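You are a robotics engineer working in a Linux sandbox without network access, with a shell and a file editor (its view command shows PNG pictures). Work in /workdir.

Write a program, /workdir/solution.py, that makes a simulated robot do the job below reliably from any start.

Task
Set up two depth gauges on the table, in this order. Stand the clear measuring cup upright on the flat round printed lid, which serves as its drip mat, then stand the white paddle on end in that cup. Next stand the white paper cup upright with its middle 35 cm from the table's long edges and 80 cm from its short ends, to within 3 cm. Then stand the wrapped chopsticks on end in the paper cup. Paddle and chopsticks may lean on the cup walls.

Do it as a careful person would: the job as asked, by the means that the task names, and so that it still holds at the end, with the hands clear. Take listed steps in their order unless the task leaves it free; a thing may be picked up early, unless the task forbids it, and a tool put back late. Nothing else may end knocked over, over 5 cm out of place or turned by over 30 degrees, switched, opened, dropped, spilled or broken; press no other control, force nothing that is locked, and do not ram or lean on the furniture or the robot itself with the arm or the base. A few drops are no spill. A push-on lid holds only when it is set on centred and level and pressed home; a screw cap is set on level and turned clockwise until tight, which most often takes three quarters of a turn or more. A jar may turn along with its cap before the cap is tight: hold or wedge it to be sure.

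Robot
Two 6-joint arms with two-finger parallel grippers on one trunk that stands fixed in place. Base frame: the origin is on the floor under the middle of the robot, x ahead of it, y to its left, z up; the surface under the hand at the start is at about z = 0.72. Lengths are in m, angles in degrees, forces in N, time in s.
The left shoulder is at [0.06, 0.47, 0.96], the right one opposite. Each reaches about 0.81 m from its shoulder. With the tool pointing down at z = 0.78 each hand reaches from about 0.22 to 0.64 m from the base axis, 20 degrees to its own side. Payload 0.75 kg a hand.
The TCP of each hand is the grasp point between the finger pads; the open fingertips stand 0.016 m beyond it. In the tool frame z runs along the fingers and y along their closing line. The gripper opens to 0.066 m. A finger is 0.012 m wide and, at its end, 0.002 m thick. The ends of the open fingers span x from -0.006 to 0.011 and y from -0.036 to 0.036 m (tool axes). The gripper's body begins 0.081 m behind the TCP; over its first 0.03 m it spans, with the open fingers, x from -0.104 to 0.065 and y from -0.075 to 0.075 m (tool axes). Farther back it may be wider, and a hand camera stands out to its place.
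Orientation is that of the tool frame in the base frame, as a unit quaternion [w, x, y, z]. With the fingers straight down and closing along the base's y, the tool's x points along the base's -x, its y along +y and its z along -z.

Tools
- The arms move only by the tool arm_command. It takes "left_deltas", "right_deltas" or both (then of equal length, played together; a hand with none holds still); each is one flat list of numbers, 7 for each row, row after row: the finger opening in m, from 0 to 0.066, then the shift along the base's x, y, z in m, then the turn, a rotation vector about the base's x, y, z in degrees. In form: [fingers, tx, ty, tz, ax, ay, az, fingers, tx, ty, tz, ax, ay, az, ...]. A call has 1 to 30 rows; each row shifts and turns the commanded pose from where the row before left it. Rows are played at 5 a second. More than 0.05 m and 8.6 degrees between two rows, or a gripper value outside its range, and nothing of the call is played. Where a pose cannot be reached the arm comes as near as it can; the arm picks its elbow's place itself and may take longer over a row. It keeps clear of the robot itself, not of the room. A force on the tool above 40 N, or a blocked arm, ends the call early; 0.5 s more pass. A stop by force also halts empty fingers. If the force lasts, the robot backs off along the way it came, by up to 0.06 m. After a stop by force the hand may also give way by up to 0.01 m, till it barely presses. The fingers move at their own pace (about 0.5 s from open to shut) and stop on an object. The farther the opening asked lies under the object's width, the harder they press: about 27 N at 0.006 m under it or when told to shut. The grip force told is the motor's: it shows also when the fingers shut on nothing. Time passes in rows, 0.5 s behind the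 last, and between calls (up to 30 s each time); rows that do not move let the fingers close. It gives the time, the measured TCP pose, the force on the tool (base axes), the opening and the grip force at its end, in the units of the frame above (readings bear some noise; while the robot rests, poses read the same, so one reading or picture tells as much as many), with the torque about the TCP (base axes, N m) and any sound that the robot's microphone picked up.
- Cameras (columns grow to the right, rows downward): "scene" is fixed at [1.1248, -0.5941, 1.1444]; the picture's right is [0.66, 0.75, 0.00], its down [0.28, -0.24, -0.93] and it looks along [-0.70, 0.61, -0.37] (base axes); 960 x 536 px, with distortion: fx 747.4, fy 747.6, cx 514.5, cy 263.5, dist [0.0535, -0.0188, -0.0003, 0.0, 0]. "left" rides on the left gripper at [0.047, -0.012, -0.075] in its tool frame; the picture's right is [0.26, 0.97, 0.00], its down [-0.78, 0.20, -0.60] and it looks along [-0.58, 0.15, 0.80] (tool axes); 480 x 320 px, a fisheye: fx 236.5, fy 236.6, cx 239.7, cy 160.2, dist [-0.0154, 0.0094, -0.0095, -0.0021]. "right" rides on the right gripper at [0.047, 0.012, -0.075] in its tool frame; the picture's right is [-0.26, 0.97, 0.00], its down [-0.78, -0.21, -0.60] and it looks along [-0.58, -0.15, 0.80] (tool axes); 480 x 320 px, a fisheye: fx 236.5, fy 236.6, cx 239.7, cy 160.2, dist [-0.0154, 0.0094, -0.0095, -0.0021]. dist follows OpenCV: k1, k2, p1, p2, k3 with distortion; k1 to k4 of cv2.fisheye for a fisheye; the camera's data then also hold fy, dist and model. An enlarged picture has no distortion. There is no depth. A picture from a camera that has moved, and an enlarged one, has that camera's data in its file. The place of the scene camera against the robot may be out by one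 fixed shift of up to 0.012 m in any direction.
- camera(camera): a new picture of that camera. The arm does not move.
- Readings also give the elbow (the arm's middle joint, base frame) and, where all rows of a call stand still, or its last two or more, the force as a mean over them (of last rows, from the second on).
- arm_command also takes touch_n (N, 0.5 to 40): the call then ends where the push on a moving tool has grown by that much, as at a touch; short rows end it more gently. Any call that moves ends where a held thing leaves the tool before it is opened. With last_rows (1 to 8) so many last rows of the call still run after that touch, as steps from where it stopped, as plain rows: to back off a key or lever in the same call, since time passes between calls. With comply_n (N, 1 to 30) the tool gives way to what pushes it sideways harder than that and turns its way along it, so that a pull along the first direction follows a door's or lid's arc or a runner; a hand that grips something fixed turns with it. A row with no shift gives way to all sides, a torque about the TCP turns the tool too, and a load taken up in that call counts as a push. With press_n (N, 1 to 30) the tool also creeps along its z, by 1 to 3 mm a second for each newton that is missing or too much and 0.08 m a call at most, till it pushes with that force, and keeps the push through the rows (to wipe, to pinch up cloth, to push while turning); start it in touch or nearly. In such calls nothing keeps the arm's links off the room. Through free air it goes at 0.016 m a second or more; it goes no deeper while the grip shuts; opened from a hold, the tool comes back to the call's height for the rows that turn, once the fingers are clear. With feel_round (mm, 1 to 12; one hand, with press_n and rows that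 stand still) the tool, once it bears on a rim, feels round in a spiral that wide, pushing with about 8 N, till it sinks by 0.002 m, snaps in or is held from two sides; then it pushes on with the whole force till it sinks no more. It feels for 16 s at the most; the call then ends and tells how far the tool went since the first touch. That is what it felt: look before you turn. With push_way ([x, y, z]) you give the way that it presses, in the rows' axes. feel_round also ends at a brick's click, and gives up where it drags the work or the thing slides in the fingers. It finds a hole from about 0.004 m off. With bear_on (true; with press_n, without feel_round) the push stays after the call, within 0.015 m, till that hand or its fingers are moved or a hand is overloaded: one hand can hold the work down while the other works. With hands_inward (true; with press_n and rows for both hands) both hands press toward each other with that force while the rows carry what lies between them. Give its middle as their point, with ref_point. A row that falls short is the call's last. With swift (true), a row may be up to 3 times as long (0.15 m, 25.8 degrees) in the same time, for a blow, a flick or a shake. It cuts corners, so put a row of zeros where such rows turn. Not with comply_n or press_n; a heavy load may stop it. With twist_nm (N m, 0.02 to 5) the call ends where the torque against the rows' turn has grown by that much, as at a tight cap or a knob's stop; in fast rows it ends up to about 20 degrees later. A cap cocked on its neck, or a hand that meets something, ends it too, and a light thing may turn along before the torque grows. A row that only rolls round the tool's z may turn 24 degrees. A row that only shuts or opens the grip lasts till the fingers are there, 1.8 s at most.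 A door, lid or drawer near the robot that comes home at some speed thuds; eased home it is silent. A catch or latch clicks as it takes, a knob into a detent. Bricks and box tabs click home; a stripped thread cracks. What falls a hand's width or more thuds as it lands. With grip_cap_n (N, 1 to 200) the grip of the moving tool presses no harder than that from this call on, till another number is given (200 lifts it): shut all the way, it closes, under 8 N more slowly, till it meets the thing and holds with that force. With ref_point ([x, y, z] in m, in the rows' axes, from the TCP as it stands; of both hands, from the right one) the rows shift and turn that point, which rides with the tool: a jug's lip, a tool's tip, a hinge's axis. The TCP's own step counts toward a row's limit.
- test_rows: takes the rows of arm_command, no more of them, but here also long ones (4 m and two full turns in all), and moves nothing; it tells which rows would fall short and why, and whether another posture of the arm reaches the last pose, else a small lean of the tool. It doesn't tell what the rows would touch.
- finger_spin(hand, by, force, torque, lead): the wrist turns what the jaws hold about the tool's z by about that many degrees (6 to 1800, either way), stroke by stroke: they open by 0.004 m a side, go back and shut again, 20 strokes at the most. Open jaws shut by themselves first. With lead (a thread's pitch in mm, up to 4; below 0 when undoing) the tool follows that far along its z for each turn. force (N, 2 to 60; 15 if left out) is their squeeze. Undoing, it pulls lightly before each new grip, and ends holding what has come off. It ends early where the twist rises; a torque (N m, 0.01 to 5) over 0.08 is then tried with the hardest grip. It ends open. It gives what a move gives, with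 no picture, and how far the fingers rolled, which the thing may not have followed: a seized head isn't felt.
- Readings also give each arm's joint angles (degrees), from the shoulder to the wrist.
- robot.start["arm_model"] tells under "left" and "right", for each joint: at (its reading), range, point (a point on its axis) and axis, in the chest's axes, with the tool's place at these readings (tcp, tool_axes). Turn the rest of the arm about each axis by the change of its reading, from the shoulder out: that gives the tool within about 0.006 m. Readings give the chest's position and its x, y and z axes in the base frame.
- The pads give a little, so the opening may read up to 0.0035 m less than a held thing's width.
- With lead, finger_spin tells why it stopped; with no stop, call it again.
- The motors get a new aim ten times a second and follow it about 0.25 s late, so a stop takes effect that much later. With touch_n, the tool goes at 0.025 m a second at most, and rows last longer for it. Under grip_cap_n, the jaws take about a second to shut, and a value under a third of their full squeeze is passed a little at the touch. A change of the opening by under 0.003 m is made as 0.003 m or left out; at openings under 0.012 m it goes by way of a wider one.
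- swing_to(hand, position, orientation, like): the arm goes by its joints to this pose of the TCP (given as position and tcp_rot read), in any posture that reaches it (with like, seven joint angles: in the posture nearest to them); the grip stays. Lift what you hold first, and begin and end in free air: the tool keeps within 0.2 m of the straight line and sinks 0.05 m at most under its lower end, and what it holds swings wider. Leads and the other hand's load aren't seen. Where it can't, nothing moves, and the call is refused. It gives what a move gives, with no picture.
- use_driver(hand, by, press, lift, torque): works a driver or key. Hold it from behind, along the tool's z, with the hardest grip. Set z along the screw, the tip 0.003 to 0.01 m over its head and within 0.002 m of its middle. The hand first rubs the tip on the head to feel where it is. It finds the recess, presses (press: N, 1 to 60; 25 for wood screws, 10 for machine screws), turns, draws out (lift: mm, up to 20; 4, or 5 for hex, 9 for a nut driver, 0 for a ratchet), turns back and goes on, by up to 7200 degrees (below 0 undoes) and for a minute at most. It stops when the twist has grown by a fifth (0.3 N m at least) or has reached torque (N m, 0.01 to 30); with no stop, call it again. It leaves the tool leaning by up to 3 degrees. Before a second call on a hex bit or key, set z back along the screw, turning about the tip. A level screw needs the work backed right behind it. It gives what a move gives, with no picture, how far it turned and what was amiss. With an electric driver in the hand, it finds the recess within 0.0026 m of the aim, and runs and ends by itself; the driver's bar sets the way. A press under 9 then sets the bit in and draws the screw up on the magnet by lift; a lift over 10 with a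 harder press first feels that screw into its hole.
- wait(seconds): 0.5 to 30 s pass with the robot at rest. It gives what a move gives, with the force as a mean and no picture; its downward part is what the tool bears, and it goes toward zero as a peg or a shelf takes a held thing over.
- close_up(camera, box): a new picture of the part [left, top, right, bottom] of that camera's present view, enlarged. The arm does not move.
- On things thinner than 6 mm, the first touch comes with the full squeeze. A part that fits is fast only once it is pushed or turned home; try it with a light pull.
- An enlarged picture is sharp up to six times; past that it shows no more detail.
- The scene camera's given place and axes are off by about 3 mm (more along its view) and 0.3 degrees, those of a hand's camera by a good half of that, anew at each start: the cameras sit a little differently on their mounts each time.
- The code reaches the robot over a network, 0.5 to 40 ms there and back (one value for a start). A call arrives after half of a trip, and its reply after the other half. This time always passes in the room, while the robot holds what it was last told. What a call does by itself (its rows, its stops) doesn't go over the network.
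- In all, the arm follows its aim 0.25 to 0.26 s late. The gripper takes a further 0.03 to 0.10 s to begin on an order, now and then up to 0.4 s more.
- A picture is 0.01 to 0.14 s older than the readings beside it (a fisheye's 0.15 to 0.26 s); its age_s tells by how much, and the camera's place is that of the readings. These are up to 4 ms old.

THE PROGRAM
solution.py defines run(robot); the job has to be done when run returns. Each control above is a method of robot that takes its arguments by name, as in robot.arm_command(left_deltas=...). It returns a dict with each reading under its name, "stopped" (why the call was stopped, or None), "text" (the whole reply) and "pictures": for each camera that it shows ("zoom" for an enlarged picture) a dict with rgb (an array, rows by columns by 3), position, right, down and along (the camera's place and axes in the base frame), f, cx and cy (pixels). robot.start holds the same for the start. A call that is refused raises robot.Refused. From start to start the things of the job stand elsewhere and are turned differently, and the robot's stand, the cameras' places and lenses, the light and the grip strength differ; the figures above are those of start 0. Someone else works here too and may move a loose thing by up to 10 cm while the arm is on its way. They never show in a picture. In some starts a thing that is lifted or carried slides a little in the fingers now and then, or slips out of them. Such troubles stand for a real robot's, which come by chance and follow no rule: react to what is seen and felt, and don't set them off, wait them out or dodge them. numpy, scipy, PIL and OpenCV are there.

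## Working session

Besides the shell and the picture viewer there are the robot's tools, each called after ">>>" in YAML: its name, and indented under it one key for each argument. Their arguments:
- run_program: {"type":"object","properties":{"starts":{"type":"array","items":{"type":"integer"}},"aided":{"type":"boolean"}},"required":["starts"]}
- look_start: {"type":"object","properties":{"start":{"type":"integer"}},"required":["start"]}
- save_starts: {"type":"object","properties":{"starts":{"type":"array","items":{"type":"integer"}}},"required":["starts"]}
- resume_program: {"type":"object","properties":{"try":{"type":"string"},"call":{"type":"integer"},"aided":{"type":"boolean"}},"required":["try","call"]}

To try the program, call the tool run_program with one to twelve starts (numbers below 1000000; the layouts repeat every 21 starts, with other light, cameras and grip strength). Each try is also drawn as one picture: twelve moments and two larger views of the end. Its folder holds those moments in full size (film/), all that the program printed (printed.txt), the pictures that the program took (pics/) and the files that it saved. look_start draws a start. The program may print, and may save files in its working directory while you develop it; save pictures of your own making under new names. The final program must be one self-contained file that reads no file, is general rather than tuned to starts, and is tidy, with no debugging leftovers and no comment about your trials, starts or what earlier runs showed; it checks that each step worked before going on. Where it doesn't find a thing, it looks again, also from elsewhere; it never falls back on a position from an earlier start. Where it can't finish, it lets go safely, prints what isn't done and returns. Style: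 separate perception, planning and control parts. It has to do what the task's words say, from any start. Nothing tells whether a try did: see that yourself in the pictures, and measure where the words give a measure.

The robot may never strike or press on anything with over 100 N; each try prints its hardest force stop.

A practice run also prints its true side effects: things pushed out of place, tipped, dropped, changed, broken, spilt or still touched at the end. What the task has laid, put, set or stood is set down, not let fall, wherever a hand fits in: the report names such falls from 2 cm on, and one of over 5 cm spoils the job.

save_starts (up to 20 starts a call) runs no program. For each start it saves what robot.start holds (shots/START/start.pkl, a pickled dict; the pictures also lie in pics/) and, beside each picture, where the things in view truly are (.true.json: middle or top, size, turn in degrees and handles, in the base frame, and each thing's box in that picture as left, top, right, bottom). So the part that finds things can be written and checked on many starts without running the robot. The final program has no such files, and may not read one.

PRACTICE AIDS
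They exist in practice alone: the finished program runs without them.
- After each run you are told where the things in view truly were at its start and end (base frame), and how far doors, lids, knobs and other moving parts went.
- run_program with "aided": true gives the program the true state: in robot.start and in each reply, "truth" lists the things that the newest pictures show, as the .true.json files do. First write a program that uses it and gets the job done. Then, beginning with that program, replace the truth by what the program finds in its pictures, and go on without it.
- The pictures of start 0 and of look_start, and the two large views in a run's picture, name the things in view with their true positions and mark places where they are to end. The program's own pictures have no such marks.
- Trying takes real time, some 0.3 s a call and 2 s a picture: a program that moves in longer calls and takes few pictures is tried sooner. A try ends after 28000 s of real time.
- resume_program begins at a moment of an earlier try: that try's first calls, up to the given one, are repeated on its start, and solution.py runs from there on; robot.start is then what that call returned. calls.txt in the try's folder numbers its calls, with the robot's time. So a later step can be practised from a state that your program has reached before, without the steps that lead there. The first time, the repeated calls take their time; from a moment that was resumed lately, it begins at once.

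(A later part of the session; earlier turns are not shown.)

```bash
cd /workdir && cat parts/e_belief.py parts/f_eyes.py
```

```text
# ======================================================================================
# Perception: what is believed about things, arms and cameras
# ======================================================================================

class Belief:
    """A Kalman filter over the things' poses and the errors of arms and cameras.

    An arm's error is an offset and a sag of each joint, a shift of its base, and a small
    rest at the hand that is forgotten as the posture changes. A thing's holder is a hand,
    the cup that it stands in, or None. Things that have not been seen where they are
    believed to be are in doubted.
    """
    ARM_ERRORS = {"offset": np.array([1.2, 1.2, 1.5, 3.0, 3.0, 3.0]) * DEG,
                  "sag": np.array([0, 1.5, 1.5, 5, 5, 15]) * DEG,
                  "base": [0.012] * 3,
                  "rest": [0.0015] * 3 + [0.4 * DEG] * 3,
                  "mount": [0.0015] * 3 + [0.2 * DEG] * 3}
    SCENE_ERROR = [0.007] * 3 + [0.3 * DEG] * 3
    TABLE_ERROR = [0.07, 0.1, 0, 0, 0, 3 * DEG]

    def __init__(self, start):
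        self.linkages = {side: Linkage(start, side) for side in SIDES}
        blocks = {"scene": self.SCENE_ERROR, TABLE: self.TABLE_ERROR}
        blocks.update(dict.fromkeys(THINGS, [0] * 6))
        blocks.update({(side, name): sigmas
                       for side in SIDES for name, sigmas in self.ARM_ERRORS.items()})
        ends = np.cumsum([len(sigmas) for sigmas in blocks.values()])
        self.at = {key: slice(end - len(blocks[key]), end) for key, end in zip(blocks, ends)}
        self.mean = np.zeros(ends[-1])
        self.cov = np.diag(np.concatenate(list(blocks.values())) ** 2)
        self.joints, self.doubted = {}, set(THINGS)
        self.anchor, self.holder = {TABLE: shift(0.52, 0, TABLE_Z)}, {TABLE: None}
        self.scene = Picture("scene", start["pictures"]["scene"])
        self.note_readings(start)
        for side in SIDES:
            self._trust_plain_posture(side)

    def _trust_plain_posture(self, side):
        """With the fingers pointing down, the TCP is read right to some millimetres."""
        linkage = self.linkages[side]
        read = shift(0.45, linkage.base[Y] / 2, 0.8) @ turn(Y, np.pi)
        joints = linkage.solve(read)
        slopes = self._slopes(lambda state: self.hand(side, joints, state), [side])
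        self._update(slopes, np.diag([1, 1, 1, 0, 0, 0]) / 0.005 ** 2, np.zeros(6))

    # -- poses -------------------------------------------------------------------------

    def _bend(self, side, joints, state):
        return (state[self.at[side, "offset"]]
                + state[self.at[side, "sag"]] * self.linkages[side].levers(joints))

    def hand(self, side, joints=None, state=None):
        """Where the TCP truly is at these joint readings."""
        joints = self.joints[side] if joints is None else joints
        state = self.mean if state is None else state
        tcp = self.linkages[side].tcp(joints + self._bend(side, joints, state))
        return shift(*state[self.at[side, "base"]]) @ tcp @ nudge(state[self.at[side, "rest"]])

    def joints_for(self, side, pose):
        """The joint readings at which the TCP truly is at the pose(s)."""
        tcp = (shift(*-self.mean[self.at[side, "base"]]) @ pose
               @ np.linalg.inv(nudge(self.mean[self.at[side, "rest"]])))
        joints = self.linkages[side].solve(tcp)
        return joints - self._bend(side, joints, self.mean)

    def camera(self, picture, state=None):
        """Where the camera of a picture that was just taken truly is."""
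        state = self.mean if state is None else state
        side = picture.camera
        if side == "scene":
            return picture.pose @ nudge(state[self.at["scene"]])
        mount = np.linalg.inv(self.linkages[side].tcp(self.joints[side])) @ picture.pose
        return self.hand(side, state=state) @ mount @ nudge(state[self.at[side, "mount"]])

    def pose(self, thing, state=None):
        state = self.mean if state is None else state
        frame = self._frame(self.holder[thing], state)
        return frame @ self.anchor[thing] @ nudge(state[self.at[thing]])

    def _frame(self, holder, state=None):
        if holder in SIDES:
            return self.hand(holder, state=state)
        return self.pose(holder, state) if holder else np.eye(4)

    def points(self, thing):
        return moved(self.pose(thing), thing.body)

    def grasp(self, thing):
        """The TCP in the frame of the thing that it holds."""
        return np.linalg.inv(self.pose(thing)) @ self.hand(self.holder[thing])

    def knows(self, thing):
        return thing in self.holder

    def rests(self, thing):
        return self.knows(thing) and not self.holder[thing]

    def load(self, side):
        """The thing in that hand, if any."""
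        return next((thing for thing, holder in self.holder.items() if holder == side), None)

    def sigmas(self, thing):
        """Standard deviations of a thing's pose, in its own axes."""
        return np.sqrt(np.diag(self.cov)[self.at[thing]])

    def play(self, thing):
        """How a thing may shift unnoticed, as a covariance."""
        holder = self.holder[thing]
        if holder in CUPS:
            cup = np.linalg.inv(self.anchor[thing])
            return scatter([0.0015] * 3, [1.5, 1.5, 9], cup) + scatter([0, 0, 0], [12, 0, 0])
        if holder and thing.is_round:
            grasp = self.grasp(thing)
            return (scatter([0.004, 0.0007, 0.004], [1.5, 6, 1.5], grasp)
                    + scatter([0, 0, 0], [0, 0, 10], shift(*grasp[:3, 3])))
        if holder:
            return scatter([0.01, 0.0007, 0.003], [1, 10, 1.5], shift(self.grasp(thing)[X, 3]))
        if thing.is_round:
            return scatter([0.007, 0.007, 0.0003], [0, 0, 0])
        return scatter([0.015, 0.007, 0.0003], [0, 0, 4])

    def distance(self, thing, point):
        """How far a point is from a thing's origin, seen from above."""
        return length(self.pose(thing)[:2, 3] - point[:2]) if self.knows(thing) else np.inf

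    def cup_under(self, stick):
        foot = lowest(self.points(stick))
        return next((cup for cup in CUPS if self.distance(cup, foot) < cup.top), None)

    def grounded(self, thing, pose):
        """The pose set level on what is under it, the lid or the table."""
        on_lid = thing is not LID and self.distance(LID, pose[:3, 3]) < LID.radius
        return shift(*pose[:2, 3], TABLE_Z + on_lid * LID.height) @ turn(Z, heading(pose[:3, X]))

    def is_bare(self, points):
        """Whether the latest scene picture shows bare table at these points."""
        view = np.linalg.inv(self.camera(self.scene))
        cells, inside = self.scene.cells(self.scene.project(moved(view, points)))
        return inside & self.scene.top[cells]

    # -- changes -----------------------------------------------------------------------

    def note_readings(self, reply):
        for side in SIDES:
            joints = self.linkages[side].read(reply)
            kept = np.exp(-length(joints - self.joints.get(side, joints)) / (40 * DEG))
            at = self.at[side, "rest"]
            self.mean[at] *= kept
            self.cov[at] *= kept
            self.cov[:, at] *= kept
            self.cov[at, at] += (1 - kept ** 2) * np.diag(self.ARM_ERRORS["rest"]) ** 2
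            self.joints[side] = joints

    def assume(self, thing, pose, holder=None):
        """Forget all that is known of a thing and take it to be about at a pose."""
        at = self.at[thing]
        self.mean[at] = self.cov[at] = self.cov[:, at] = 0
        self.holder[thing], self.anchor[thing] = holder, np.linalg.inv(self._frame(holder)) @ pose
        self.loosen(thing)
        self.doubted.add(thing)

    def loosen(self, thing, leeway=1):
        """Allow for a thing having moved by so many times its play."""
        self.cov[self.at[thing], self.at[thing]] += leeway ** 2 * self.play(thing)

    def lean(self, stick, cup, pose):
        """A stick comes to rest in a cup, on the side that it leans to at a pose."""
        rests = self.pose(cup) @ stick.leaning_poses(cup)
        self.assume(stick, rests[np.argmax(rests[:, :3, X] @ pose[:3, X])], holder=cup)

    def let_go(self, thing):
        """A thing leaves the fingers and settles on what is under it."""
        cup = None if thing.is_round else self.cup_under(thing)
        if cup:
            self.lean(thing, cup, self.pose(thing))
        else:
            self.assume(thing, self.grounded(thing, self.pose(thing)))

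    def expect(self, picture, thing):
        """A thing's pose in a camera's frame, its covariance, and its slopes by the state."""
        def relative(state):
            return np.linalg.inv(self.camera(picture, state)) @ self.pose(thing, state)

        slopes = self._slopes(relative, [thing, picture.camera, self.holder[thing]])
        return relative(self.mean), slopes @ self.cov @ slopes.T, slopes

    def absorb(self, fit, slopes):
        """Take in a fit, allowing for the outline not being quite the thing's own."""
        misfit = np.diag([0.0005] * 3 + [0.15 * DEG] * 3) ** 2
        soften = np.linalg.inv(np.eye(6) + fit.information @ misfit)
        self._update(slopes, soften @ fit.information, soften @ fit.pull)

    def _update(self, slopes, information, pull):
        gain = self.cov @ slopes.T @ np.linalg.inv(
            np.eye(6) + information @ slopes @ self.cov @ slopes.T)
        self.mean = self.mean + gain @ pull
        cov = self.cov - gain @ information @ slopes @ self.cov
        self.cov = (cov + cov.T) / 2

    def _slopes(self, pose_of, owners):
        """How a pose is nudged by each part of the state that belongs to the owners."""
        pose, slopes = pose_of(self.mean), np.zeros((6, len(self.mean)))
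        for key, at in self.at.items():
            if (key[0] if isinstance(key, tuple) else key) in owners:
                for index in range(at.start, at.stop):
                    state = self.mean.copy()
                    state[index] += 1e-6
                    slopes[:, index] = step_between(pose, pose_of(state)) / 1e-6
        return slopes


# ======================================================================================
# Perception: looking
# ======================================================================================

class Sight(IntEnum):
    """What a picture says of a thing at its believed place; a higher value overrules."""
    HIDDEN, ABSENT, SEEN = range(3)


class Eyes:
    """Takes pictures and keeps the belief in line with them."""
    COARSEST = 400      # pixels a metre that it takes to tell whether a thing has moved
    FINEST = 1400       # pixels a metre; the outlines are no truer than that
    SUPPORT = 0.6       # the least that a fit needs; one that is unlikely needs more

    def __init__(self, robot, belief):
        self.robot, self.belief = robot, belief
        self.lenses = {name: Picture(name, robot.start["pictures"][name]) for name in CAMERAS}
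        self.whites = {name: lens.table_colour() for name, lens in self.lenses.items()}
        self.mounts = {side: np.linalg.inv(belief.hand(side)) @ self.lenses[side].pose
                       for side in SIDES}

    # -- pictures ----------------------------------------------------------------------

    def overview(self, camera):
        """A whole picture; one from a hand also tells where the table's edges are."""
        data = self.robot.camera(camera=camera)["pictures"][camera]
        picture = Picture(camera, data, self.whites[camera])
        if camera in SIDES:
            expected, spread, slopes = self.belief.expect(picture, TABLE)
            fit = Fit(picture, TABLE, expected, spread, guesses=2500)
            if fit.seen > 0.1 and fit.support > 0.84 and fit.surprise < 25:
                self.belief.absorb(fit, slopes)
        else:
            self.belief.scene = picture
        return picture

    def close_up(self, camera, thing, pose):
        """An enlarged picture of a thing at a pose, or None if that is out of view."""
        lens = self.lenses[camera]
        eye = lens.pose if camera == "scene" else self.belief.hand(camera) @ self.mounts[camera]
        points = moved(np.linalg.inv(eye) @ pose, thing.body)
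        pixels, distance = lens.project(points), length(points).mean()
        inside = lens.cells(pixels)[1]
        if inside.mean() < 0.4:
            return None
        margin = 0.035 * lens.focal / distance
        box = [pixels[inside].min(0) - margin, pixels[inside].max(0) + margin]
        box = np.clip(box, 0, lens.size).astype(int).ravel().tolist()
        zoom = self.robot.close_up(camera=camera, box=box)["pictures"]["zoom"]
        return Picture(camera, zoom, self.whites[camera], self.FINEST * distance)

    # -- things that are about where they are believed to be ---------------------------

    def look(self, things, cameras):
        """Measure things afresh with each camera, and give those that are hidden from all.
        To a hand's camera, the other things serve as landmarks."""
        belief, sights = self.belief, dict.fromkeys(things, Sight.HIDDEN)
        for camera in cameras:
            picture = self.overview(camera)
            for other in filter(belief.rests, THINGS):
                if camera in SIDES and other not in belief.doubted.union(things):
                    self.measure(picture, other)
            for thing in things:
                sights[thing] = max(sights[thing], self.check(picture, thing))
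        belief.doubted.update(thing for thing in things if sights[thing] == Sight.ABSENT)
        return [thing for thing in things if sights[thing] == Sight.HIDDEN]

    def check(self, picture, thing):
        """Measure a thing in a picture or, if that fails, in an enlarged one."""
        sight = self.measure(picture, thing)
        if sight == Sight.SEEN:
            return sight
        closer = self.close_up(picture.camera, thing, self.belief.pose(thing))
        return self.measure(closer, thing) if closer else sight

    def measure(self, picture, thing, leeway=1):
        """Fit a thing within leeway times its play of where it is believed to be."""
        belief = self.belief
        expected, spread, slopes = belief.expect(picture, thing)
        points = moved(expected, thing.body)
        in_view = picture.cells(picture.project(points))[1].mean()
        if in_view < 0.25 or picture.focal[0] / length(points).mean() < self.COARSEST:
            return Sight.HIDDEN
        fit = Fit(picture, thing, expected, spread + leeway ** 2 * belief.play(thing),
                  self._covered(picture, thing, expected), guesses=1000 * leeway ** 2)
        has_moved = fit.surprise_under(spread) > 20
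        needed = self.SUPPORT + 0.01 * fit.surprise + has_moved * (0.04 + 0.03 * leeway)
        if fit.seen < 0.3 or fit.support < needed:
            return Sight.ABSENT if fit.seen > 0.4 else Sight.HIDDEN
        if belief.holder[thing] in CUPS:
            belief.lean(thing, belief.holder[thing], belief.camera(picture) @ fit.pose)
        else:
            belief.loosen(thing, has_moved * leeway * np.sqrt(1 + fit.surprise))
            belief.absorb(fit, slopes)
        belief.doubted.discard(thing)
        return Sight.SEEN

    def _covered(self, picture, thing, expected):
        """Where cups are in front of a thing, or round it."""
        view = np.linalg.inv(self.belief.camera(picture))
        covered = np.zeros(picture.rgb.shape[:2], np.uint8)
        for cup in filter(self.belief.knows, set(CUPS) - {thing}):
            points = moved(view, self.belief.points(cup))
            if length(points).min() < length(expected[:3, 3]) + 0.03 and points[:, Z].min() > 0:
                cv2.fillConvexPoly(covered, cv2.convexHull(np.int32(picture.project(points))), 1)
        return covered > 0

    # -- things that may be anywhere ---------------------------------------------------

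    def search(self, things, camera):
        """Look for things all over the table and widely round their last place."""
        picture = self.overview(camera)
        for thing in things:
            known = self.belief.knows(thing)
            if known and self.check(picture, thing) == Sight.SEEN:
                continue
            if self.belief.holder.get(thing) not in SIDES and self._find_on_table(picture, thing):
                continue
            if known:
                self._find_nearby(picture, thing)

    def _find_nearby(self, picture, thing):
        belief, holder = self.belief, self.belief.holder[thing]
        if holder not in CUPS:
            self.measure(picture, thing, leeway=3)
            return
        pose = belief.pose(thing)
        for angle in (30, -30, 60, -60, 90, -90, 120, -120, 150, -150, 180, 0):
            belief.lean(thing, holder, turn(Z, angle * DEG) @ pose)
            if self.measure(picture, thing) == Sight.SEEN:
                return

    def _find_on_table(self, picture, thing):
        belief, camera = self.belief, self.belief.camera(picture)
        alike = [other for other in set(THINGS) - belief.doubted
                 if other.is_round == thing.is_round and {other, thing} != {LID, MEASURING_CUP}]
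        poses = [belief.grounded(thing, pose)
                 for pose in scan_table(picture, camera, belief.pose(TABLE), thing)
                 if all(belief.distance(other, pose[:3, 3]) > 0.04 for other in alike)]
        slide, swivel = (0.007, 0) if thing.is_round else (0.015, 4)
        for pose in poses[:3]:
            closer = self.close_up(picture.camera, thing, pose) or picture
            expected = np.linalg.inv(belief.camera(closer)) @ pose
            fit = Fit(closer, thing, expected, scatter([slide, 0.007, 0.004], [1, 1, swivel]),
                      self._covered(closer, thing, expected))
            if fit.seen > 0.6 and fit.support > self.SUPPORT and closer.tint(thing, fit.pose) > 0.3:
                belief.assume(thing, pose)
                belief.loosen(thing, leeway=5)
                belief.absorb(fit, belief.expect(closer, thing)[2])
                belief.doubted.discard(thing)
                return True
        return False
```

```bash
cd /workdir && cat parts/g_plan.py
```

```text
# ======================================================================================
# Planning: where things may be held, and where they may be put
# ======================================================================================

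FINGERTIP = 0.016   # beyond the TCP
HOVER = 0.06        # of an empty hand over its grasp
CARRY = 0.035       # of a held thing over what it is lifted from or put on
BRINK = 0.02        # the same, at the last look before it is lowered
DRAW = 0.1          # by which a stick that lies too far off is drawn in

# TCP poses in a thing's frame as the fingers come down (reach) and once shut (hold).
Grasps = namedtuple("Grasps", "reach hold opening cost")
# Poses of a thing in the frame of the base that is to bear it. It arrives by descent
# over them, and they lie by depth under the base's top.
Seats = namedtuple("Seats", "base poses cost descent depth", defaults=(CARRY, 0))
Move = namedtuple("Move", "side thing seats reach hold opening cost")


def rim_grasps(cup):
    """The cups are too wide for the gripper, so it pinches their wall."""
    azimuth, flip, tilt = grid(np.arange(0, 360, 15), [0, 180], np.arange(-60, 61, 15))
    z = cup.height - 0.008
    hold = (turn(Z, azimuth * DEG) @ shift(y=cup.radius_at(z) - 0.001, z=z) @ turn(X, -cup.slope)
            @ turn(Z, flip * DEG) @ turn(Y, np.pi - tilt * DEG))
    return Grasps(hold, hold, np.full(len(hold), cup.opening), (tilt / 40) ** 2 + (tilt / 52) ** 10)


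def fingertips_down(tilt):
    """TCP pose(s) with the fingertips on the origin, leaning by degrees to point along x."""
    return (shift(z=0.006 * np.abs(np.sin(tilt * DEG))) @ turn(Y, np.pi - tilt * DEG)
            @ shift(z=-FINGERTIP))


def stick_grasps(stations, tilts, best_tilt, most_skew):
    """Fingertip grasps across a lying stick, at stations (x, facing, cost). Fingers that
    come down askew turn the stick into line as they shut, which adds to the reach."""
    station, tilt, skew, roll = grid(range(len(stations)), tilts,
                                     range(-most_skew, most_skew + 1, 12), [0, -7, 7])
    x, facing, cost = np.array(stations)[station].T
    place, fingers = shift(x=x) @ turn(Z, facing * DEG), fingertips_down(tilt)
    return Grasps(place @ turn(Z, skew * DEG) @ turn(X, roll * DEG) @ fingers, place @ fingers,
                  Stick.opening + 0.018 * (skew / 48) ** 2,
                  cost + ((tilt - best_tilt) / 30) ** 2 + np.abs(skew) / 10 + np.abs(roll) / 3)


def drawing_touches(stick):
    """TCP poses with the shut fingertips on top of a lying stick."""
    x, y, _ = stick.body[np.abs(stick.body[:, X]) < stick.half_length - 0.008].T
    spots = shift(x, y - np.clip(y, -0.009, 0.009), stick.height)
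    facing, tilt = grid(np.arange(0, 360, 6), [30, 40, 45, 50])
    return (spots[:, None] @ turn(Z, facing * DEG) @ fingertips_down(tilt)).reshape(-1, 4, 4)


def standing_grasps(thing):
    """Grasps by which a thing can be stood up. A stick points into the hand camera's view."""
    if thing.is_round:
        return rim_grasps(thing)
    x = thing.half_length - 0.03
    stations = [(-x, 0, 0)] + [(x, 180, 1)] * thing.reversible
    return stick_grasps(stations, range(0, 41, 10), best_tilt=20, most_skew=24)


def shifting_grasps(thing):
    """Grasps by which a thing can be put elsewhere on the table."""
    if thing.is_round:
        return rim_grasps(thing)
    places = [-0.09, -0.04, 0.01] + [0.05, 0.09] * thing.reversible
    stations = [(x, facing, (x / 0.08) ** 2) for x in places for facing in (0, 180)]
    tilts = (-45, -35, -25, -15, 0, 15, 25, 35, 45)
    return stick_grasps(stations, tilts, best_tilt=0, most_skew=48)


def cup_seats(base):
    poses = shift(z=base.height) @ turn(Z, np.arange(0, 360, 15) * DEG)
    return Seats(base, poses, np.zeros(len(poses)))


def stick_seats(stick, cup):
    """A stick is let go leaning almost on the rim, so that it cannot knock the cup over."""
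    poses = stick.leaning_poses(cup, wall_gap=0.012, rim_gap=0.008)
    depth = cup.height - cup.floor
    return Seats(cup, poses, np.zeros(len(poses)), depth + HOVER, depth)


# ======================================================================================
# Planning: postures, paths and the choice of a move
# ======================================================================================

def corners(box):
    return np.transpose(grid(*np.transpose(box)))


def bounds(points):
    return points.min(0), points.max(0)


def gap(points, box):
    """The least distance of points from a box, which is given by two corners."""
    low, high = np.float32(box)
    outside = np.maximum(np.maximum(low - points, points - high), 0)
    return np.sqrt(np.einsum("...i,...i", outside, outside).min(-1, initial=1))


class Planner:
    """Chooses among grasps, seats and paths by their cost; what can't be done costs inf."""
    FINGERS = [((-0.008, -0.028, -0.02), (0.012, 0.028, 0.016)),
               ((-0.02, -0.05, -0.081), (0.025, 0.05, -0.02))]
    HAND = [((-0.025, -0.075, -0.14), (0.065, 0.075, -0.075)),
            ((-0.104, -0.035, -0.15), (0.0, 0.035, -0.081)),
            ((-0.04, -0.04, -0.23), (0.04, 0.04, -0.14))]
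    FOREARM = ((-0.035, -0.035, 0.0), (0.035, 0.035, 0.3))
    ROBOT_BODY = [((-0.2, -0.62, 0.78), (0.175, 0.62, 0.84)),
                  ((-0.15, -0.04, 0.84), (0.03, 0.04, 2.0)),
                  ((0.0, 0.4, 0.84), (0.13, 0.54, 1.0)),
                  ((0.0, -0.54, 0.84), (0.13, -0.4, 1.0))]
    LEAST_ROOM, LOAD_SWAY = 0.008, 0.02
    RELAY_COST = 2.5
    RESERVE = np.array([3, 3, 19, 3, 6, 5]) * DEG   # of each joint's range, for corrections

    def __init__(self, belief):
        self.belief = belief
        self.random = np.random.default_rng(0)
        self.latest_aim = []    # (side, joints), once there is one
        self.shunned = []

    # -- postures ----------------------------------------------------------------------

    def strain(self, side, joints, spare=RESERVE / 3):
        """The cost of postures by their nearness to limits and singularities."""
        linkage = self.belief.linkages[side]
        low, high = linkage.limits.copy()
        low[2], low[4], high[4] = linkage.crank + 10 * DEG, 7 * DEG, 113 * DEG
        margin = np.nan_to_num(np.minimum(joints - low, high - joints), nan=-1)
        cost = (1.5 * np.exp((self.RESERVE - margin) / (6 * DEG)).sum(-1)
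                + (joints[..., 3] / (130 * DEG)) ** 2 + (joints[..., 5] / (250 * DEG)) ** 2)
        for arm, posture in self.shunned:
            cost += (arm == side) * 2 * np.exp(-(length(joints - posture) / (30 * DEG)) ** 2)
        return np.where((margin > spare).all(-1), cost, np.inf)

    def shun(self):
        """Make the posture last aimed at costlier, so that what failed is done another way."""
        self.shunned += self.latest_aim

    def room(self, side, joints, handled=None):
        """The least gap round the arm and its load. A thing that is being handled is no
        obstacle, and the fingers may then touch the table."""
        belief, load = self.belief, self.belief.load(side)
        hand = belief.hand(side, joints)
        points = self._things_but(handled or load)
        if not handled:
            points = np.vstack([points, self._arm_points(other_side(side))])
        points = points[length(points - belief.linkages[side].base) < 0.95]
        near = np.float32(moved(np.linalg.inv(hand), points))
        gaps = [gap(near, box) for box in self.FINGERS + self.HAND]
        elbow = belief.linkages[side].frames(joints)[1]
        gaps.append(gap(moved(np.linalg.inv(elbow), points), self.FOREARM))
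        own = [corners(box) for box in self.FINGERS + self.HAND]
        if load and not handled:
            grasp = belief.grasp(load)
            gaps.append(gap(moved(grasp, near), bounds(load.body)) - self.LOAD_SWAY)
            own.append(moved(np.linalg.inv(grasp), load.body))
        own = [np.float32(moved(hand, part)) for part in own]
        gaps += [gap(part, box) for part in own for box in self.ROBOT_BODY]
        gaps += [part[..., Z].min(-1) - TABLE_Z
                 for part in own[len(self.FINGERS) if handled else 0:]]
        return np.min(gaps, axis=0)

    def headroom(self, thing):
        """How far a held thing's lowest point is above the table, or above a thing there."""
        foot = lowest(self.belief.points(thing))
        others = self._things_but(thing)
        return foot[Z] - others[length((others - foot)[:, :2]) < 0.05, Z].max(initial=TABLE_Z)

    def _things_but(self, spared):
        """Points all over the other things, but for a stick that rides in a carried cup."""
        holder = self.belief.holder
        return np.vstack([np.empty((0, 3))] + [
            self.belief.points(thing) for thing in filter(self.belief.knows, THINGS)
            if thing is not spared and not holder.get(holder[thing])])

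    def _arm_points(self, side):
        _, elbow, wrist, tcp = self.belief.linkages[side].frames(self.belief.joints[side])
        return np.vstack([np.linspace(elbow[:3, 3], wrist[:3, 3], 6)]
                         + [moved(tcp, corners(box)) for box in self.FINGERS + self.HAND])

    def _effort(self, side, thing, poses, rise):
        """The cost of handling a thing at TCP poses, coming straight down on them."""
        joints = self.belief.joints_for(side, poses)
        above = self.belief.joints_for(side, shift(z=max(rise, HOVER)) @ poses)
        cost = (self.strain(side, joints) + self.strain(side, above)) / 2
        able = np.isfinite(cost)
        room = self.room(side, joints[able], thing) - self.LEAST_ROOM
        swing = np.abs(joints - above)[able].max(-1)
        cost[able] += np.where(room > 0, 3 * np.exp(-np.abs(room) / 0.012), np.inf) + swing ** 2
        return cost

    # -- paths -------------------------------------------------------------------------

    def posture(self, side, pose):
        joints = self.belief.joints_for(side, pose)
        if not np.isfinite(self.strain(side, joints, spare=0)).all():
            raise Setback(f"the {side} hand does not reach there")
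        self.latest_aim = [(side, joints.reshape(-1, 6)[-1])]
        return joints

    def line(self, side, pose):
        """Joint waypoints that take the TCP straight to a pose."""
        start = self.belief.hand(side)
        step = step_between(start, pose)
        shares = np.linspace(0, 1, 2 + int(length(step[:3]) / 0.02))[1:, None]
        return self.posture(side, start @ nudge(shares * step))

    def route(self, side, pose, tries=160):
        """Joint waypoints of a short, clear way to a pose; a load is not raised needlessly."""
        belief, load = self.belief, self.belief.load(side)
        start, goal = belief.joints[side], self.posture(side, pose)
        random = self.random
        shares = np.sort(np.clip(random.uniform(-0.2, 1.2, (tries, 2, 1)), 0, 1), axis=1)
        detours = random.normal([0, 0, 1], 1, (tries, 1, 3)) + random.normal(0, 0.3, (tries, 2, 3))
        detours *= np.linspace(0, 0.4, tries)[:, None, None] ** 2
        vias = belief.joints_for(side, shift(*np.moveaxis(detours, -1, 0))
                                 @ belief.hand(side, start + shares * (goal - start)))
        ways = np.array([[start, *via, goal] for via in [(start, goal), *vias[
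            np.isfinite(self.strain(side, vias)).all(1)]]])
        legs = np.diff(ways, axis=1)
        samples = ways[:, :-1, None] + legs[:, :, None] * np.linspace(0, 1, 14)[:, None]
        room = self.room(side, samples)
        burden = 1 + 30 * np.exp(-room / 0.012)
        if load:
            poses = belief.hand(side, samples) @ np.linalg.inv(belief.grasp(load))
            burden += 20 * (moved(poses, load.body)[..., Z].min(-1) - TABLE_Z)
        cost = np.sum(burden.mean(-1) * length(legs * [1, 1, 0.7, 0.3, 0.4, 0.2]), axis=1)
        needed = min(0.018, room[0, 0, 0], room[0, -1, -1]) - 0.003
        cost[room.min((1, 2)) < needed] = np.inf
        if not np.isfinite(cost.min()):
            raise Setback(f"there is no clear way for the {side} hand")
        return ways[cost.argmin(), 1:]

    # -- moves -------------------------------------------------------------------------

    def final_seats(self, thing, base):
        """Where a thing is to end. A stick leans away from the work that is yet to come."""
        if thing.is_round:
            return cup_seats(base)
        seats = stick_seats(thing, base)
        if base is not PAPER_CUP:
            tops = self.belief.pose(base) @ seats.poses @ shift(x=-thing.half_length)
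            for place in (TABLE, PAPER_CUP):
                distances = np.array([self.belief.distance(place, top[:3, 3]) for top in tops])
                seats.cost[:] += 5 * np.exp(-(distances / 0.14) ** 2)
        return seats

    def free_seats(self, thing, around):
        """Free places on the table near a point. The chopsticks, which may have to wait
        for the paper cup, keep off its place."""
        table, taken = self.belief.pose(TABLE), self._things_but(thing)
        if thing is CHOPSTICKS:
            taken = np.vstack([taken, moved(table, PAPER_CUP.body)])
        offsets = np.linspace(-0.16, 0.16, 5)
        x, y, yaw = grid(around[X] + offsets, around[Y] + offsets, np.arange(0, 360, 30) * DEG)
        poses = shift(x, y, TABLE_Z) @ turn(Z, yaw)
        room = gap(moved(np.linalg.inv(poses), taken), bounds(thing.body))
        bare = self.belief.is_bare(moved(poses, thing.body)).all(-1)
        cost = 2 * np.exp(-room / 0.04) + 1.5 * ~bare
        poses = np.linalg.inv(table) @ poses
        inside = TABLE.half_size - np.abs(moved(poses, thing.body)[..., :2])
        free = (room > 0.03) & (inside.min((1, 2)) > 0.05)
        return Seats(TABLE, poses[free], cost[free])

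    def _seat_costs(self, side, thing, seats, holds):
        """A row for each seat and a column for each hold."""
        poses = (self.belief.pose(seats.base) @ seats.poses)[:, None] @ holds
        return self._effort(side, thing, poses, seats.descent) + seats.cost[:, None]

    def _move_costs(self, side, thing, origins, grasps, seats):
        """A row for each pose that the thing comes from and a column for each grasp."""
        cost = self._effort(side, thing, origins[:, None] @ grasps.reach, HOVER) + grasps.cost
        useful = np.isfinite(cost).any(0)
        holds, which = np.unique(grasps.hold[useful], axis=0, return_inverse=True)
        cost[:, useful] += self._seat_costs(side, thing, seats, holds).min(0, initial=np.inf)[which]
        return cost

    def _sweep_costs(self, thing, grasps):
        """The cost of brushing other things as the shutting fingers turn a thing."""
        before = self.belief.points(thing)[::2]
        after = moved(self.belief.pose(thing) @ grasps.reach @ np.linalg.inv(grasps.hold),
                      thing.body[::2])
        room = KDTree(self._things_but(thing)).query(np.linspace(before, after, 4))[0].min((0, 2))
        return 6.0 * (room < min(0.015, 0.9 * room.max()))

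    def _best_move(self, thing, grasps, seats):
        origin = self.belief.pose(thing)[None]
        cost = np.vstack([self._move_costs(side, thing, origin, grasps, seats) for side in SIDES])
        cost += self._sweep_costs(thing, grasps)
        side, best = np.unravel_index(cost.argmin(), cost.shape)
        return Move(SIDES[side], thing, seats,
                    grasps.reach[best], grasps.hold[best], grasps.opening[best], cost.min())

    def next_move(self, thing, base):
        """The move that seats a thing on its base or, where that is awkward or out of
        reach, the one that lays it where either hand can take it on from; or None."""
        grasps, seats = standing_grasps(thing), self.final_seats(thing, base)
        move = self._best_move(thing, grasps, seats)
        if move.cost > 1.5 * self.RELAY_COST:
            relays = self._relay_seats(thing, grasps, seats)
            relay = self._best_move(thing, shifting_grasps(thing), relays)
            move = relay if relay.cost < move.cost else move
        return move if np.isfinite(move.cost) else None

    def drawing_touch(self, thing):
        """The side and the touch by which a stick that is too far off can be drawn in."""
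        distance, side = min((self.belief.distance(thing, linkage.base), side)
                             for side, linkage in self.belief.linkages.items())
        if distance > 0.6 and not thing.is_round:
            touches = drawing_touches(thing)
            cost = self._effort(side, thing, self.belief.pose(thing) @ touches, HOVER)
            if np.isfinite(cost).any():
                return side, touches[cost.argmin()]
        raise Setback(f"neither hand can bring the {thing.name} to its place")

    def drawn_in(self, side):
        """The hand's pose with its fingertips drawn toward the shoulder, and more upright."""
        hand = self.belief.hand(side)
        way = DRAW * unit((self.belief.linkages[side].base - hand[:3, 3])[:2])
        return shift(*way) @ hand @ shift(z=FINGERTIP) @ turn(Y, 18 * DEG) @ shift(z=-FINGERTIP)

    def _relay_seats(self, thing, grasps, seats):
        """Free places between the arms, each with the cost of the move on from there."""
        relays = self.free_seats(thing, around=(0.42, 0.0))
        origins = self.belief.pose(TABLE) @ relays.poses
        square = np.isclose(grasps.reach, grasps.hold).all((1, 2))
        grasps = Grasps(*(part[square] for part in grasps))
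        onward = [self._move_costs(side, thing, origins, grasps, seats) for side in SIDES]
        cost = relays.cost + np.min(onward, axis=(0, 2)) + self.RELAY_COST
        good = np.argsort(cost)[:100]
        return relays._replace(poses=relays.poses[good], cost=cost[good])

    def best_seat(self, side, seats):
        """The seat that suits the way a thing really lies in the hand."""
        thing = self.belief.load(side)
        grasp = self.belief.grasp(thing)
        cost = self._seat_costs(side, thing, seats, grasp[None])[:, 0]
        joints = self.belief.joints_for(side, self.belief.pose(seats.base) @ seats.poses @ grasp)
        cost += 0.3 * np.nan_to_num(length(joints - self.belief.joints[side]))
        if not np.isfinite(cost).any():
            raise Setback(f"this grasp can't bring the {thing.name} to the {seats.base.name}")
        return seats.poses[cost.argmin()]
```

```bash
cd /workdir && cat parts/h_arm.py parts/i_job.py
```

```text
# ======================================================================================
# Control
# ======================================================================================

class Arm:
    """Plays joint paths on a soft arm whose joints trail their command by some play."""
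    OPEN = 0.066
    BRISK, GENTLE, SLOW = 0.032, 0.012, 0.006   # metres a row
    PLAY = np.array([0.17, 1.0, 0.33, 0.25, 0.25, 0.3]) * DEG
    TOUCH_STEP = 0.003
    STRETCHED = 40 * DEG    # with the elbow straighter, friction alone can trip a force stop

    def __init__(self, robot, belief, planner, side):
        self.robot, self.belief, self.planner, self.side = robot, belief, planner, side
        self.linkage = belief.linkages[side]
        self.lead = np.zeros(6)
        self.opening = self.width = self.grip_width = self.OPEN
        self.upthrust = self.drag = 0.0     # upward force read now, and in free sinking

    @property
    def joints(self):
        return self.belief.joints[self.side]

    @property
    def pose(self):
        return self.belief.hand(self.side)

    # -- motions -----------------------------------------------------------------------

    def travel(self, pose):
        """Go to a pose by a clear way."""
        for _ in range(4):
            if self._follow(self.planner.route(self.side, pose), self.BRISK):
                return
        raise Setback(f"the {self.side} arm is held up")

    def glide(self, pose, within=np.inf):
        """Go straight to a pose, and make up for how far off it the arm comes to rest."""
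        for _ in range(3):
            self._follow(self.planner.line(self.side, pose), self.GENTLE)
            error = step_between(self.pose, pose)
            miss = max(length(error[:3]), 0.15 * length(error[3:])) - within
            if miss < 0:
                break
        if miss > 0.01:
            raise Setback(f"the {self.side} arm is held up")

    def rise(self, height):
        self.glide(shift(z=height) @ self.pose, within=height / 4)

    def touch_down(self, pose, overshoot):
        """Sink to a pose, and a little past it at most, in small steps till the hand stalls.
        Friction stalls it too, so an early stall counts only if a push is felt or it recurs."""
        self.glide(shift(z=0.007) @ pose, within=0.003)
        stalls, lags, height = 0, [], self.pose[Z, 3] - pose[Z, 3]
        while height > -overshoot and len(lags) < 8:
            aim = height - self.TOUCH_STEP
            self.glide(shift(z=aim) @ pose)
            height = self.pose[Z, 3] - pose[Z, 3]
            lags.append(height - aim)
            stalls = stalls + 1 if lags[-1] > self.TOUCH_STEP / 2 else 0
            push = self.upthrust - self.drag
            if push > 7 or stalls + (push > 2 or height < 0.005 - overshoot) >= 2:
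                break
        self._ease_off(sum(lags))

    def _ease_off(self, lag):
        """Bring the command back up to a hand that lags over it, so that it stops pushing."""
        steps = self._steps(np.array([self.joints + self.lead, self.joints]))
        steps[:, Z] += np.clip(lag, 0, 2 * self.TOUCH_STEP)
        self.lead = np.zeros(6)
        self._send(steps)

    def wipe(self, pose):
        """Slide straight to a pose, bearing down lightly."""
        steps = self._rows(np.vstack([self.joints, self.planner.line(self.side, pose)]), self.SLOW)
        self._send(np.vstack([np.zeros((4, 6)), steps]), press_n=3, push_way=[0, 0, -1])

    def set_fingers(self, opening):
        self.opening = opening
        self._send(np.zeros((2, 6)))
        self.grip_width = self.width

    def release(self):
        load = self.belief.load(self.side)
        if load:
            self.belief.let_go(load)
        self.set_fingers(max(self.opening, (load or Cup).opening))

    # -- rows --------------------------------------------------------------------------

    def _follow(self, waypoints, pace):
        """Go through joint waypoints, taking up a joint's play wherever it turns round.
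        Gives whether the motion ran to its end."""
        start, height = self.joints, self.pose[Z, 3]
        aims = [start + self.lead]
        for here, there in zip([start, *waypoints], waypoints):
            moving = np.abs(there - here) > 0.06 * DEG
            self.lead = np.where(moving, np.sign(there - here) * self.PLAY, self.lead)
            aims += [here + self.lead, there + self.lead]
        if not self._send(self._rows(np.array(aims), pace)):
            return False
        self.lead = np.where(np.abs(self.joints - start) > 0.5 * DEG, self.lead,
                             np.clip(aims[-1] - self.joints, -self.PLAY, self.PLAY))
        if self.pose[Z, 3] < height - 0.018:
            self.drag = max(self.upthrust, 4.0)
        return True

    def _rows(self, aims, pace):
        """Shifts and turns that lead through the joint aims, easing in and out."""
        fine = np.vstack([np.linspace(a, b, 12) for a, b in zip(aims, aims[1:])])
        steps = self._steps(fine)
        sizes = np.max([length(steps[:, :3]), 0.25 * length(steps[:, 3:]),
                        0.22 * np.abs(np.diff(fine, axis=0)).max(1)], axis=0)
        covered = np.r_[0, np.cumsum(sizes)]
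        count = int(covered[-1] / pace) + 3
        speeds = np.minimum(3, 1 + np.minimum(np.arange(count), np.arange(count)[::-1]))
        marks = np.r_[0, np.cumsum(speeds)] / speeds.sum() * covered[-1]
        return self._steps(np.transpose([np.interp(marks, covered, joint) for joint in fine.T]))

    def _steps(self, joints):
        poses = self.linkage.tcp(joints)
        turns = Rotation.from_matrix(poses[1:, :3, :3] @ np.swapaxes(poses[:-1, :3, :3], 1, 2))
        return np.c_[np.diff(poses[:, :3, 3], axis=0), turns.as_rotvec()]

    def _send(self, steps, **options):
        """Play the steps and a last still row, so that pictures show the arm at rest.
        Gives whether all were played."""
        steps = np.vstack([steps, np.zeros(6)])
        rows = np.c_[np.full(len(steps), self.opening), steps[:, :3], steps[:, 3:] / DEG]
        for first in range(0, len(rows), 30):
            deltas = {f"{self.side}_deltas": rows[first:first + 30].ravel().tolist()}
            try:
                reply = self.robot.arm_command(**deltas, **options)
            except self.robot.Refused as refusal:
                raise Setback(f"a move was refused: {refusal}") from refusal
            self._heed(reply)
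            if reply["stopped"]:
                return False
        return True

    def _heed(self, reply):
        self.belief.note_readings(reply)
        self.width = reply[f"{self.side}_gripper_width"]
        self.upthrust = reply[f"{self.side}_contact_force"][Z]
        load, stopped = self.belief.load(self.side), reply["stopped"] or ""
        if stopped:
            self.lead = np.zeros(6)
        if load and ("left the tool" in stopped or self.width < 0.3 * self.grip_width):
            self.belief.let_go(load)
            raise Setback(f"the {load.name} slipped out of the fingers")
        if stopped and self.joints[2] > self.STRETCHED:
            raise Setback(f"the {self.side} arm {stopped}")


# ======================================================================================
# The job
# ======================================================================================

Step = namedtuple("Step", "base words")


class Job:
    """Puts each thing on its base, checking by sight and starting over after a setback."""
    STEPS = {MEASURING_CUP: Step(LID, "upright on the lid"),
             PADDLE: Step(MEASURING_CUP, "on end in the measuring cup"),
             PAPER_CUP: Step(TABLE, "upright in the middle of the table"),
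             CHOPSTICKS: Step(PAPER_CUP, "on end in the paper cup")}
    ATTEMPTS = 9
    # How far off its mark a cup may stand when it has just been set down, and later on.
    SLACK, LATER_SLACK = 0.013, 0.018
    # Places of the left hand (x, y, z, turn) that overlook the table; it rests at the first.
    LOOKOUTS = ((0.32, 0.55, 1.1, 0), (0.36, 0.40, 1.0, -50), (0.44, 0.60, 0.98, 25),
                (0.30, 0.22, 1.03, -20), (0.45, 0.30, 1.0, -110))

    def __init__(self, robot):
        self.belief = Belief(robot.start)
        self.eyes = Eyes(robot, self.belief)
        self.planner = Planner(self.belief)
        self.arms = {side: Arm(robot, self.belief, self.planner, side) for side in SIDES}
        self.to_do = list(self.STEPS)

    # -- steps -------------------------------------------------------------------------

    def run(self):
        """Always work at the first open step, so that one that comes undone is done again."""
        attempts = Counter()
        self.take_stock()
        while self.to_do and attempts[self.to_do[0]] < self.ATTEMPTS:
            attempts[self.to_do[0]] += 1
            self.attempt(self.to_do[0])
            self.take_stock()
            if not self.to_do:      # it has to hold with the hands clear, too
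                self.free_hands()
                self.take_stock()
        self.free_hands()
        for thing in self.to_do:
            print(f"Not done: the {thing.name} {self.STEPS[thing].words}.")

    def attempt(self, thing):
        base = self.STEPS[thing].base
        try:
            self.require(thing, base)
            move = self.planner.next_move(thing, base)
            if move:
                self.pick(move)
                self.deliver(move)
            else:
                self.draw_in(thing)
        except Setback as setback:
            self.note(setback)
            self.free_hands()

    def note(self, setback):
        print(f"Setback: {setback}.")
        self.planner.shun()

    def take_stock(self):
        self.survey()
        self.locate()
        self.to_do = [thing for thing in self.STEPS if not self.is_seated(thing)]

    def is_seated(self, thing):
        belief, base = self.belief, self.STEPS[thing].base
        if {thing, base} & belief.doubted:
            return False
        if base in CUPS:
            return belief.holder[thing] is base
        slack = self.SLACK if thing in self.to_do else self.LATER_SLACK
        return belief.rests(thing) and belief.distance(base, belief.pose(thing)[:3, 3]) < slack

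    # -- looking -----------------------------------------------------------------------

    def overlook(self, side, lookout=0):
        x, y, z, yaw = self.LOOKOUTS[lookout]
        mirror = 1 if side == "left" else -1
        pose = shift(x, y * mirror, z) @ turn(Z, yaw * mirror * DEG) @ turn(Y, np.pi)
        if length(step_between(self.arms[side].pose, pose)) > 0.1:
            self.arms[side].travel(pose)

    def survey(self):
        """See the table's edges from several sides, which also shows the arms' errors."""
        for lookouts in ((1, 2, 0), (4, 3, 2, 0)):
            if self.belief.sigmas(TABLE)[:2].max() > 0.008:
                for side in self.tour(lookouts):
                    self.eyes.overview(side)

    def tour(self, lookouts):
        """Take the empty hands from lookout to lookout; yields the one that has arrived."""
        for lookout, side in product(lookouts, SIDES):
            if not self.belief.load(side):
                with suppress(Setback):
                    self.overlook(side, lookout)
                yield side

    def locate(self):
        """Check on all things. Search for those that are not where they were believed to
        be, from other places if need be."""
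        unseen = list(filter(self.belief.knows, THINGS))
        for camera in CAMERAS:
            unseen = unseen and self.eyes.look(unseen, [camera])
        cameras = chain(CAMERAS, self.tour((3, 4, 1, 2, 0)))
        while self.belief.doubted and (camera := next(cameras, None)):
            self.eyes.search([thing for thing in THINGS if thing in self.belief.doubted], camera)

    def require(self, *things):
        for thing in things:
            if thing in self.belief.doubted:
                raise Setback(f"lost sight of the {thing.name}")

    def require_near(self, thing, pose):
        self.require(thing)
        if self.belief.distance(thing, pose[:3, 3]) > 0.03:
            raise Setback(f"the {thing.name} has moved")

    def confirm(self, side, thing):
        """Insist on seeing a thing where it is believed to be."""
        pose = self.belief.pose(thing)
        self.belief.doubted.add(thing)
        self.eyes.look([thing], [side, "scene"])
        self.require_near(thing, pose)

    def watch_load(self, side, base=TABLE):
        """See how a thing lies in the fingers now, and that its base is still in place."""
        belief, thing, pose = self.belief, self.belief.load(side), self.belief.pose(base)
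        belief.loosen(thing, leeway=0.3)
        self.eyes.look([thing] if base is TABLE else [thing, base], [side, "scene"])
        for camera in (side, "scene"):
            if thing in belief.doubted:
                self.eyes.search([thing], camera)
        self.require_near(base, pose)
        if base in CUPS:
            self.require(thing)
            if not self.is_seated(base):
                raise Setback(f"the {base.name} is no longer in its place")

    # -- handling ----------------------------------------------------------------------

    def approach(self, side, thing, reach):
        """Bring the hand close over a pose in a thing's frame; gives that pose as then seen."""
        def aim(height=0.0):
            return shift(z=height) @ self.belief.pose(thing) @ reach

        self.overlook(other_side(side))
        self.arms[side].travel(aim(HOVER))
        self.confirm(side, thing)
        self.arms[side].glide(aim(0.035 if thing.is_round else 0.025), within=0.004)
        self.confirm(side, thing)
        return aim()

    def draw_in(self, thing):
        side, touch = self.planner.drawing_touch(thing)
        arm, pose = self.arms[side], self.approach(side, thing, touch)
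        arm.set_fingers(0)
        arm.touch_down(pose, overshoot=0.007)
        arm.wipe(self.planner.drawn_in(side))
        arm.rise(CARRY)
        self.free_hands()

    def pick(self, move):
        side, thing, arm, belief = move.side, move.thing, self.arms[move.side], self.belief
        pose = self.approach(side, thing, move.reach)
        arm.opening = move.opening
        if thing.is_round:
            arm.glide(pose, within=0.002)
        else:
            arm.touch_down(pose, overshoot=0.007)
        arm.set_fingers(0)
        if not thing.grip_widths[0] < arm.width < thing.grip_widths[1]:
            raise Setback(f"the fingers have missed the {thing.name}")
        depth = (belief.holder[thing] or TABLE).height
        belief.assume(thing, arm.pose @ np.linalg.inv(move.hold), holder=side)
        arm.rise(depth + CARRY)
        self.watch_load(side)

    def deliver(self, move):
        """Seat the held thing. After a setback, keep hold of it and aim anew, unless its
        base is lost or an earlier step has come undone."""
        for retries in (2, 1, 0):
            try:
                return self.place(move.side, move.seats)
            except Setback as setback:
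                if not (retries and self.belief.load(move.side)):
                    raise
                self.note(setback)
            self.lift_clear(move.side)
            self.take_stock()
            self.require(move.seats.base)
            if self.to_do[0] is not move.thing:
                raise Setback("an earlier step has come undone")

    def place(self, side, seats):
        belief, arm, thing, base = self.belief, self.arms[side], self.belief.load(side), seats.base
        seat = self.planner.best_seat(side, seats)

        def aim(height=0.0):
            return shift(z=height) @ belief.pose(base) @ seat @ belief.grasp(thing)

        arm.travel(aim(seats.descent))
        self.watch_load(side, base)
        arm.glide(aim(seats.depth + BRINK), within=0.004)
        self.watch_load(side, base)
        if base in CUPS:
            arm.glide(aim(), within=0.004)
            self.eyes.look([base], [side, "scene"])
            self.require(base)
            if belief.cup_under(thing) is not base:
                raise Setback(f"the {base.name} is no longer under the {thing.name}")
        else:
            arm.touch_down(aim(), overshoot=0.002)
        arm.release()
        arm.rise(max(HOVER, seats.depth + CARRY))
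        arm.set_fingers(Arm.OPEN)
        self.eyes.look([thing], [side])

    def lift_clear(self, side):
        """Raise a load till it is clear of what lies under it."""
        height = CARRY - self.planner.headroom(self.belief.load(side))
        if height > 0.01:
            self.arms[side].rise(height)

    def put_down(self, side):
        """Set a load down on a free place or, failing that, on what is right under it."""
        arm, thing = self.arms[side], self.belief.load(side)
        with suppress(Setback):
            self.lift_clear(side)
            self.place(side, self.planner.free_seats(thing, self.belief.pose(thing)[:2, 3]))
        if self.belief.load(side):
            with suppress(Setback):
                arm.touch_down(shift(z=-self.planner.headroom(thing)) @ arm.pose, overshoot=0.002)

    def free_hands(self):
        """Let go safely of what is held, and take the hands away."""
        for side, arm in self.arms.items():
            if self.belief.load(side):
                self.put_down(side)
            with suppress(Setback):
                if arm.opening < Arm.OPEN:
                    arm.release()
                if arm.opening < Arm.OPEN or self.planner.room(side, arm.joints) < 0.02:
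                    arm.rise(HOVER)
            arm.opening = Arm.OPEN
            with suppress(Setback):
                self.overlook(side)


def run(robot):
    Job(robot).run()
```

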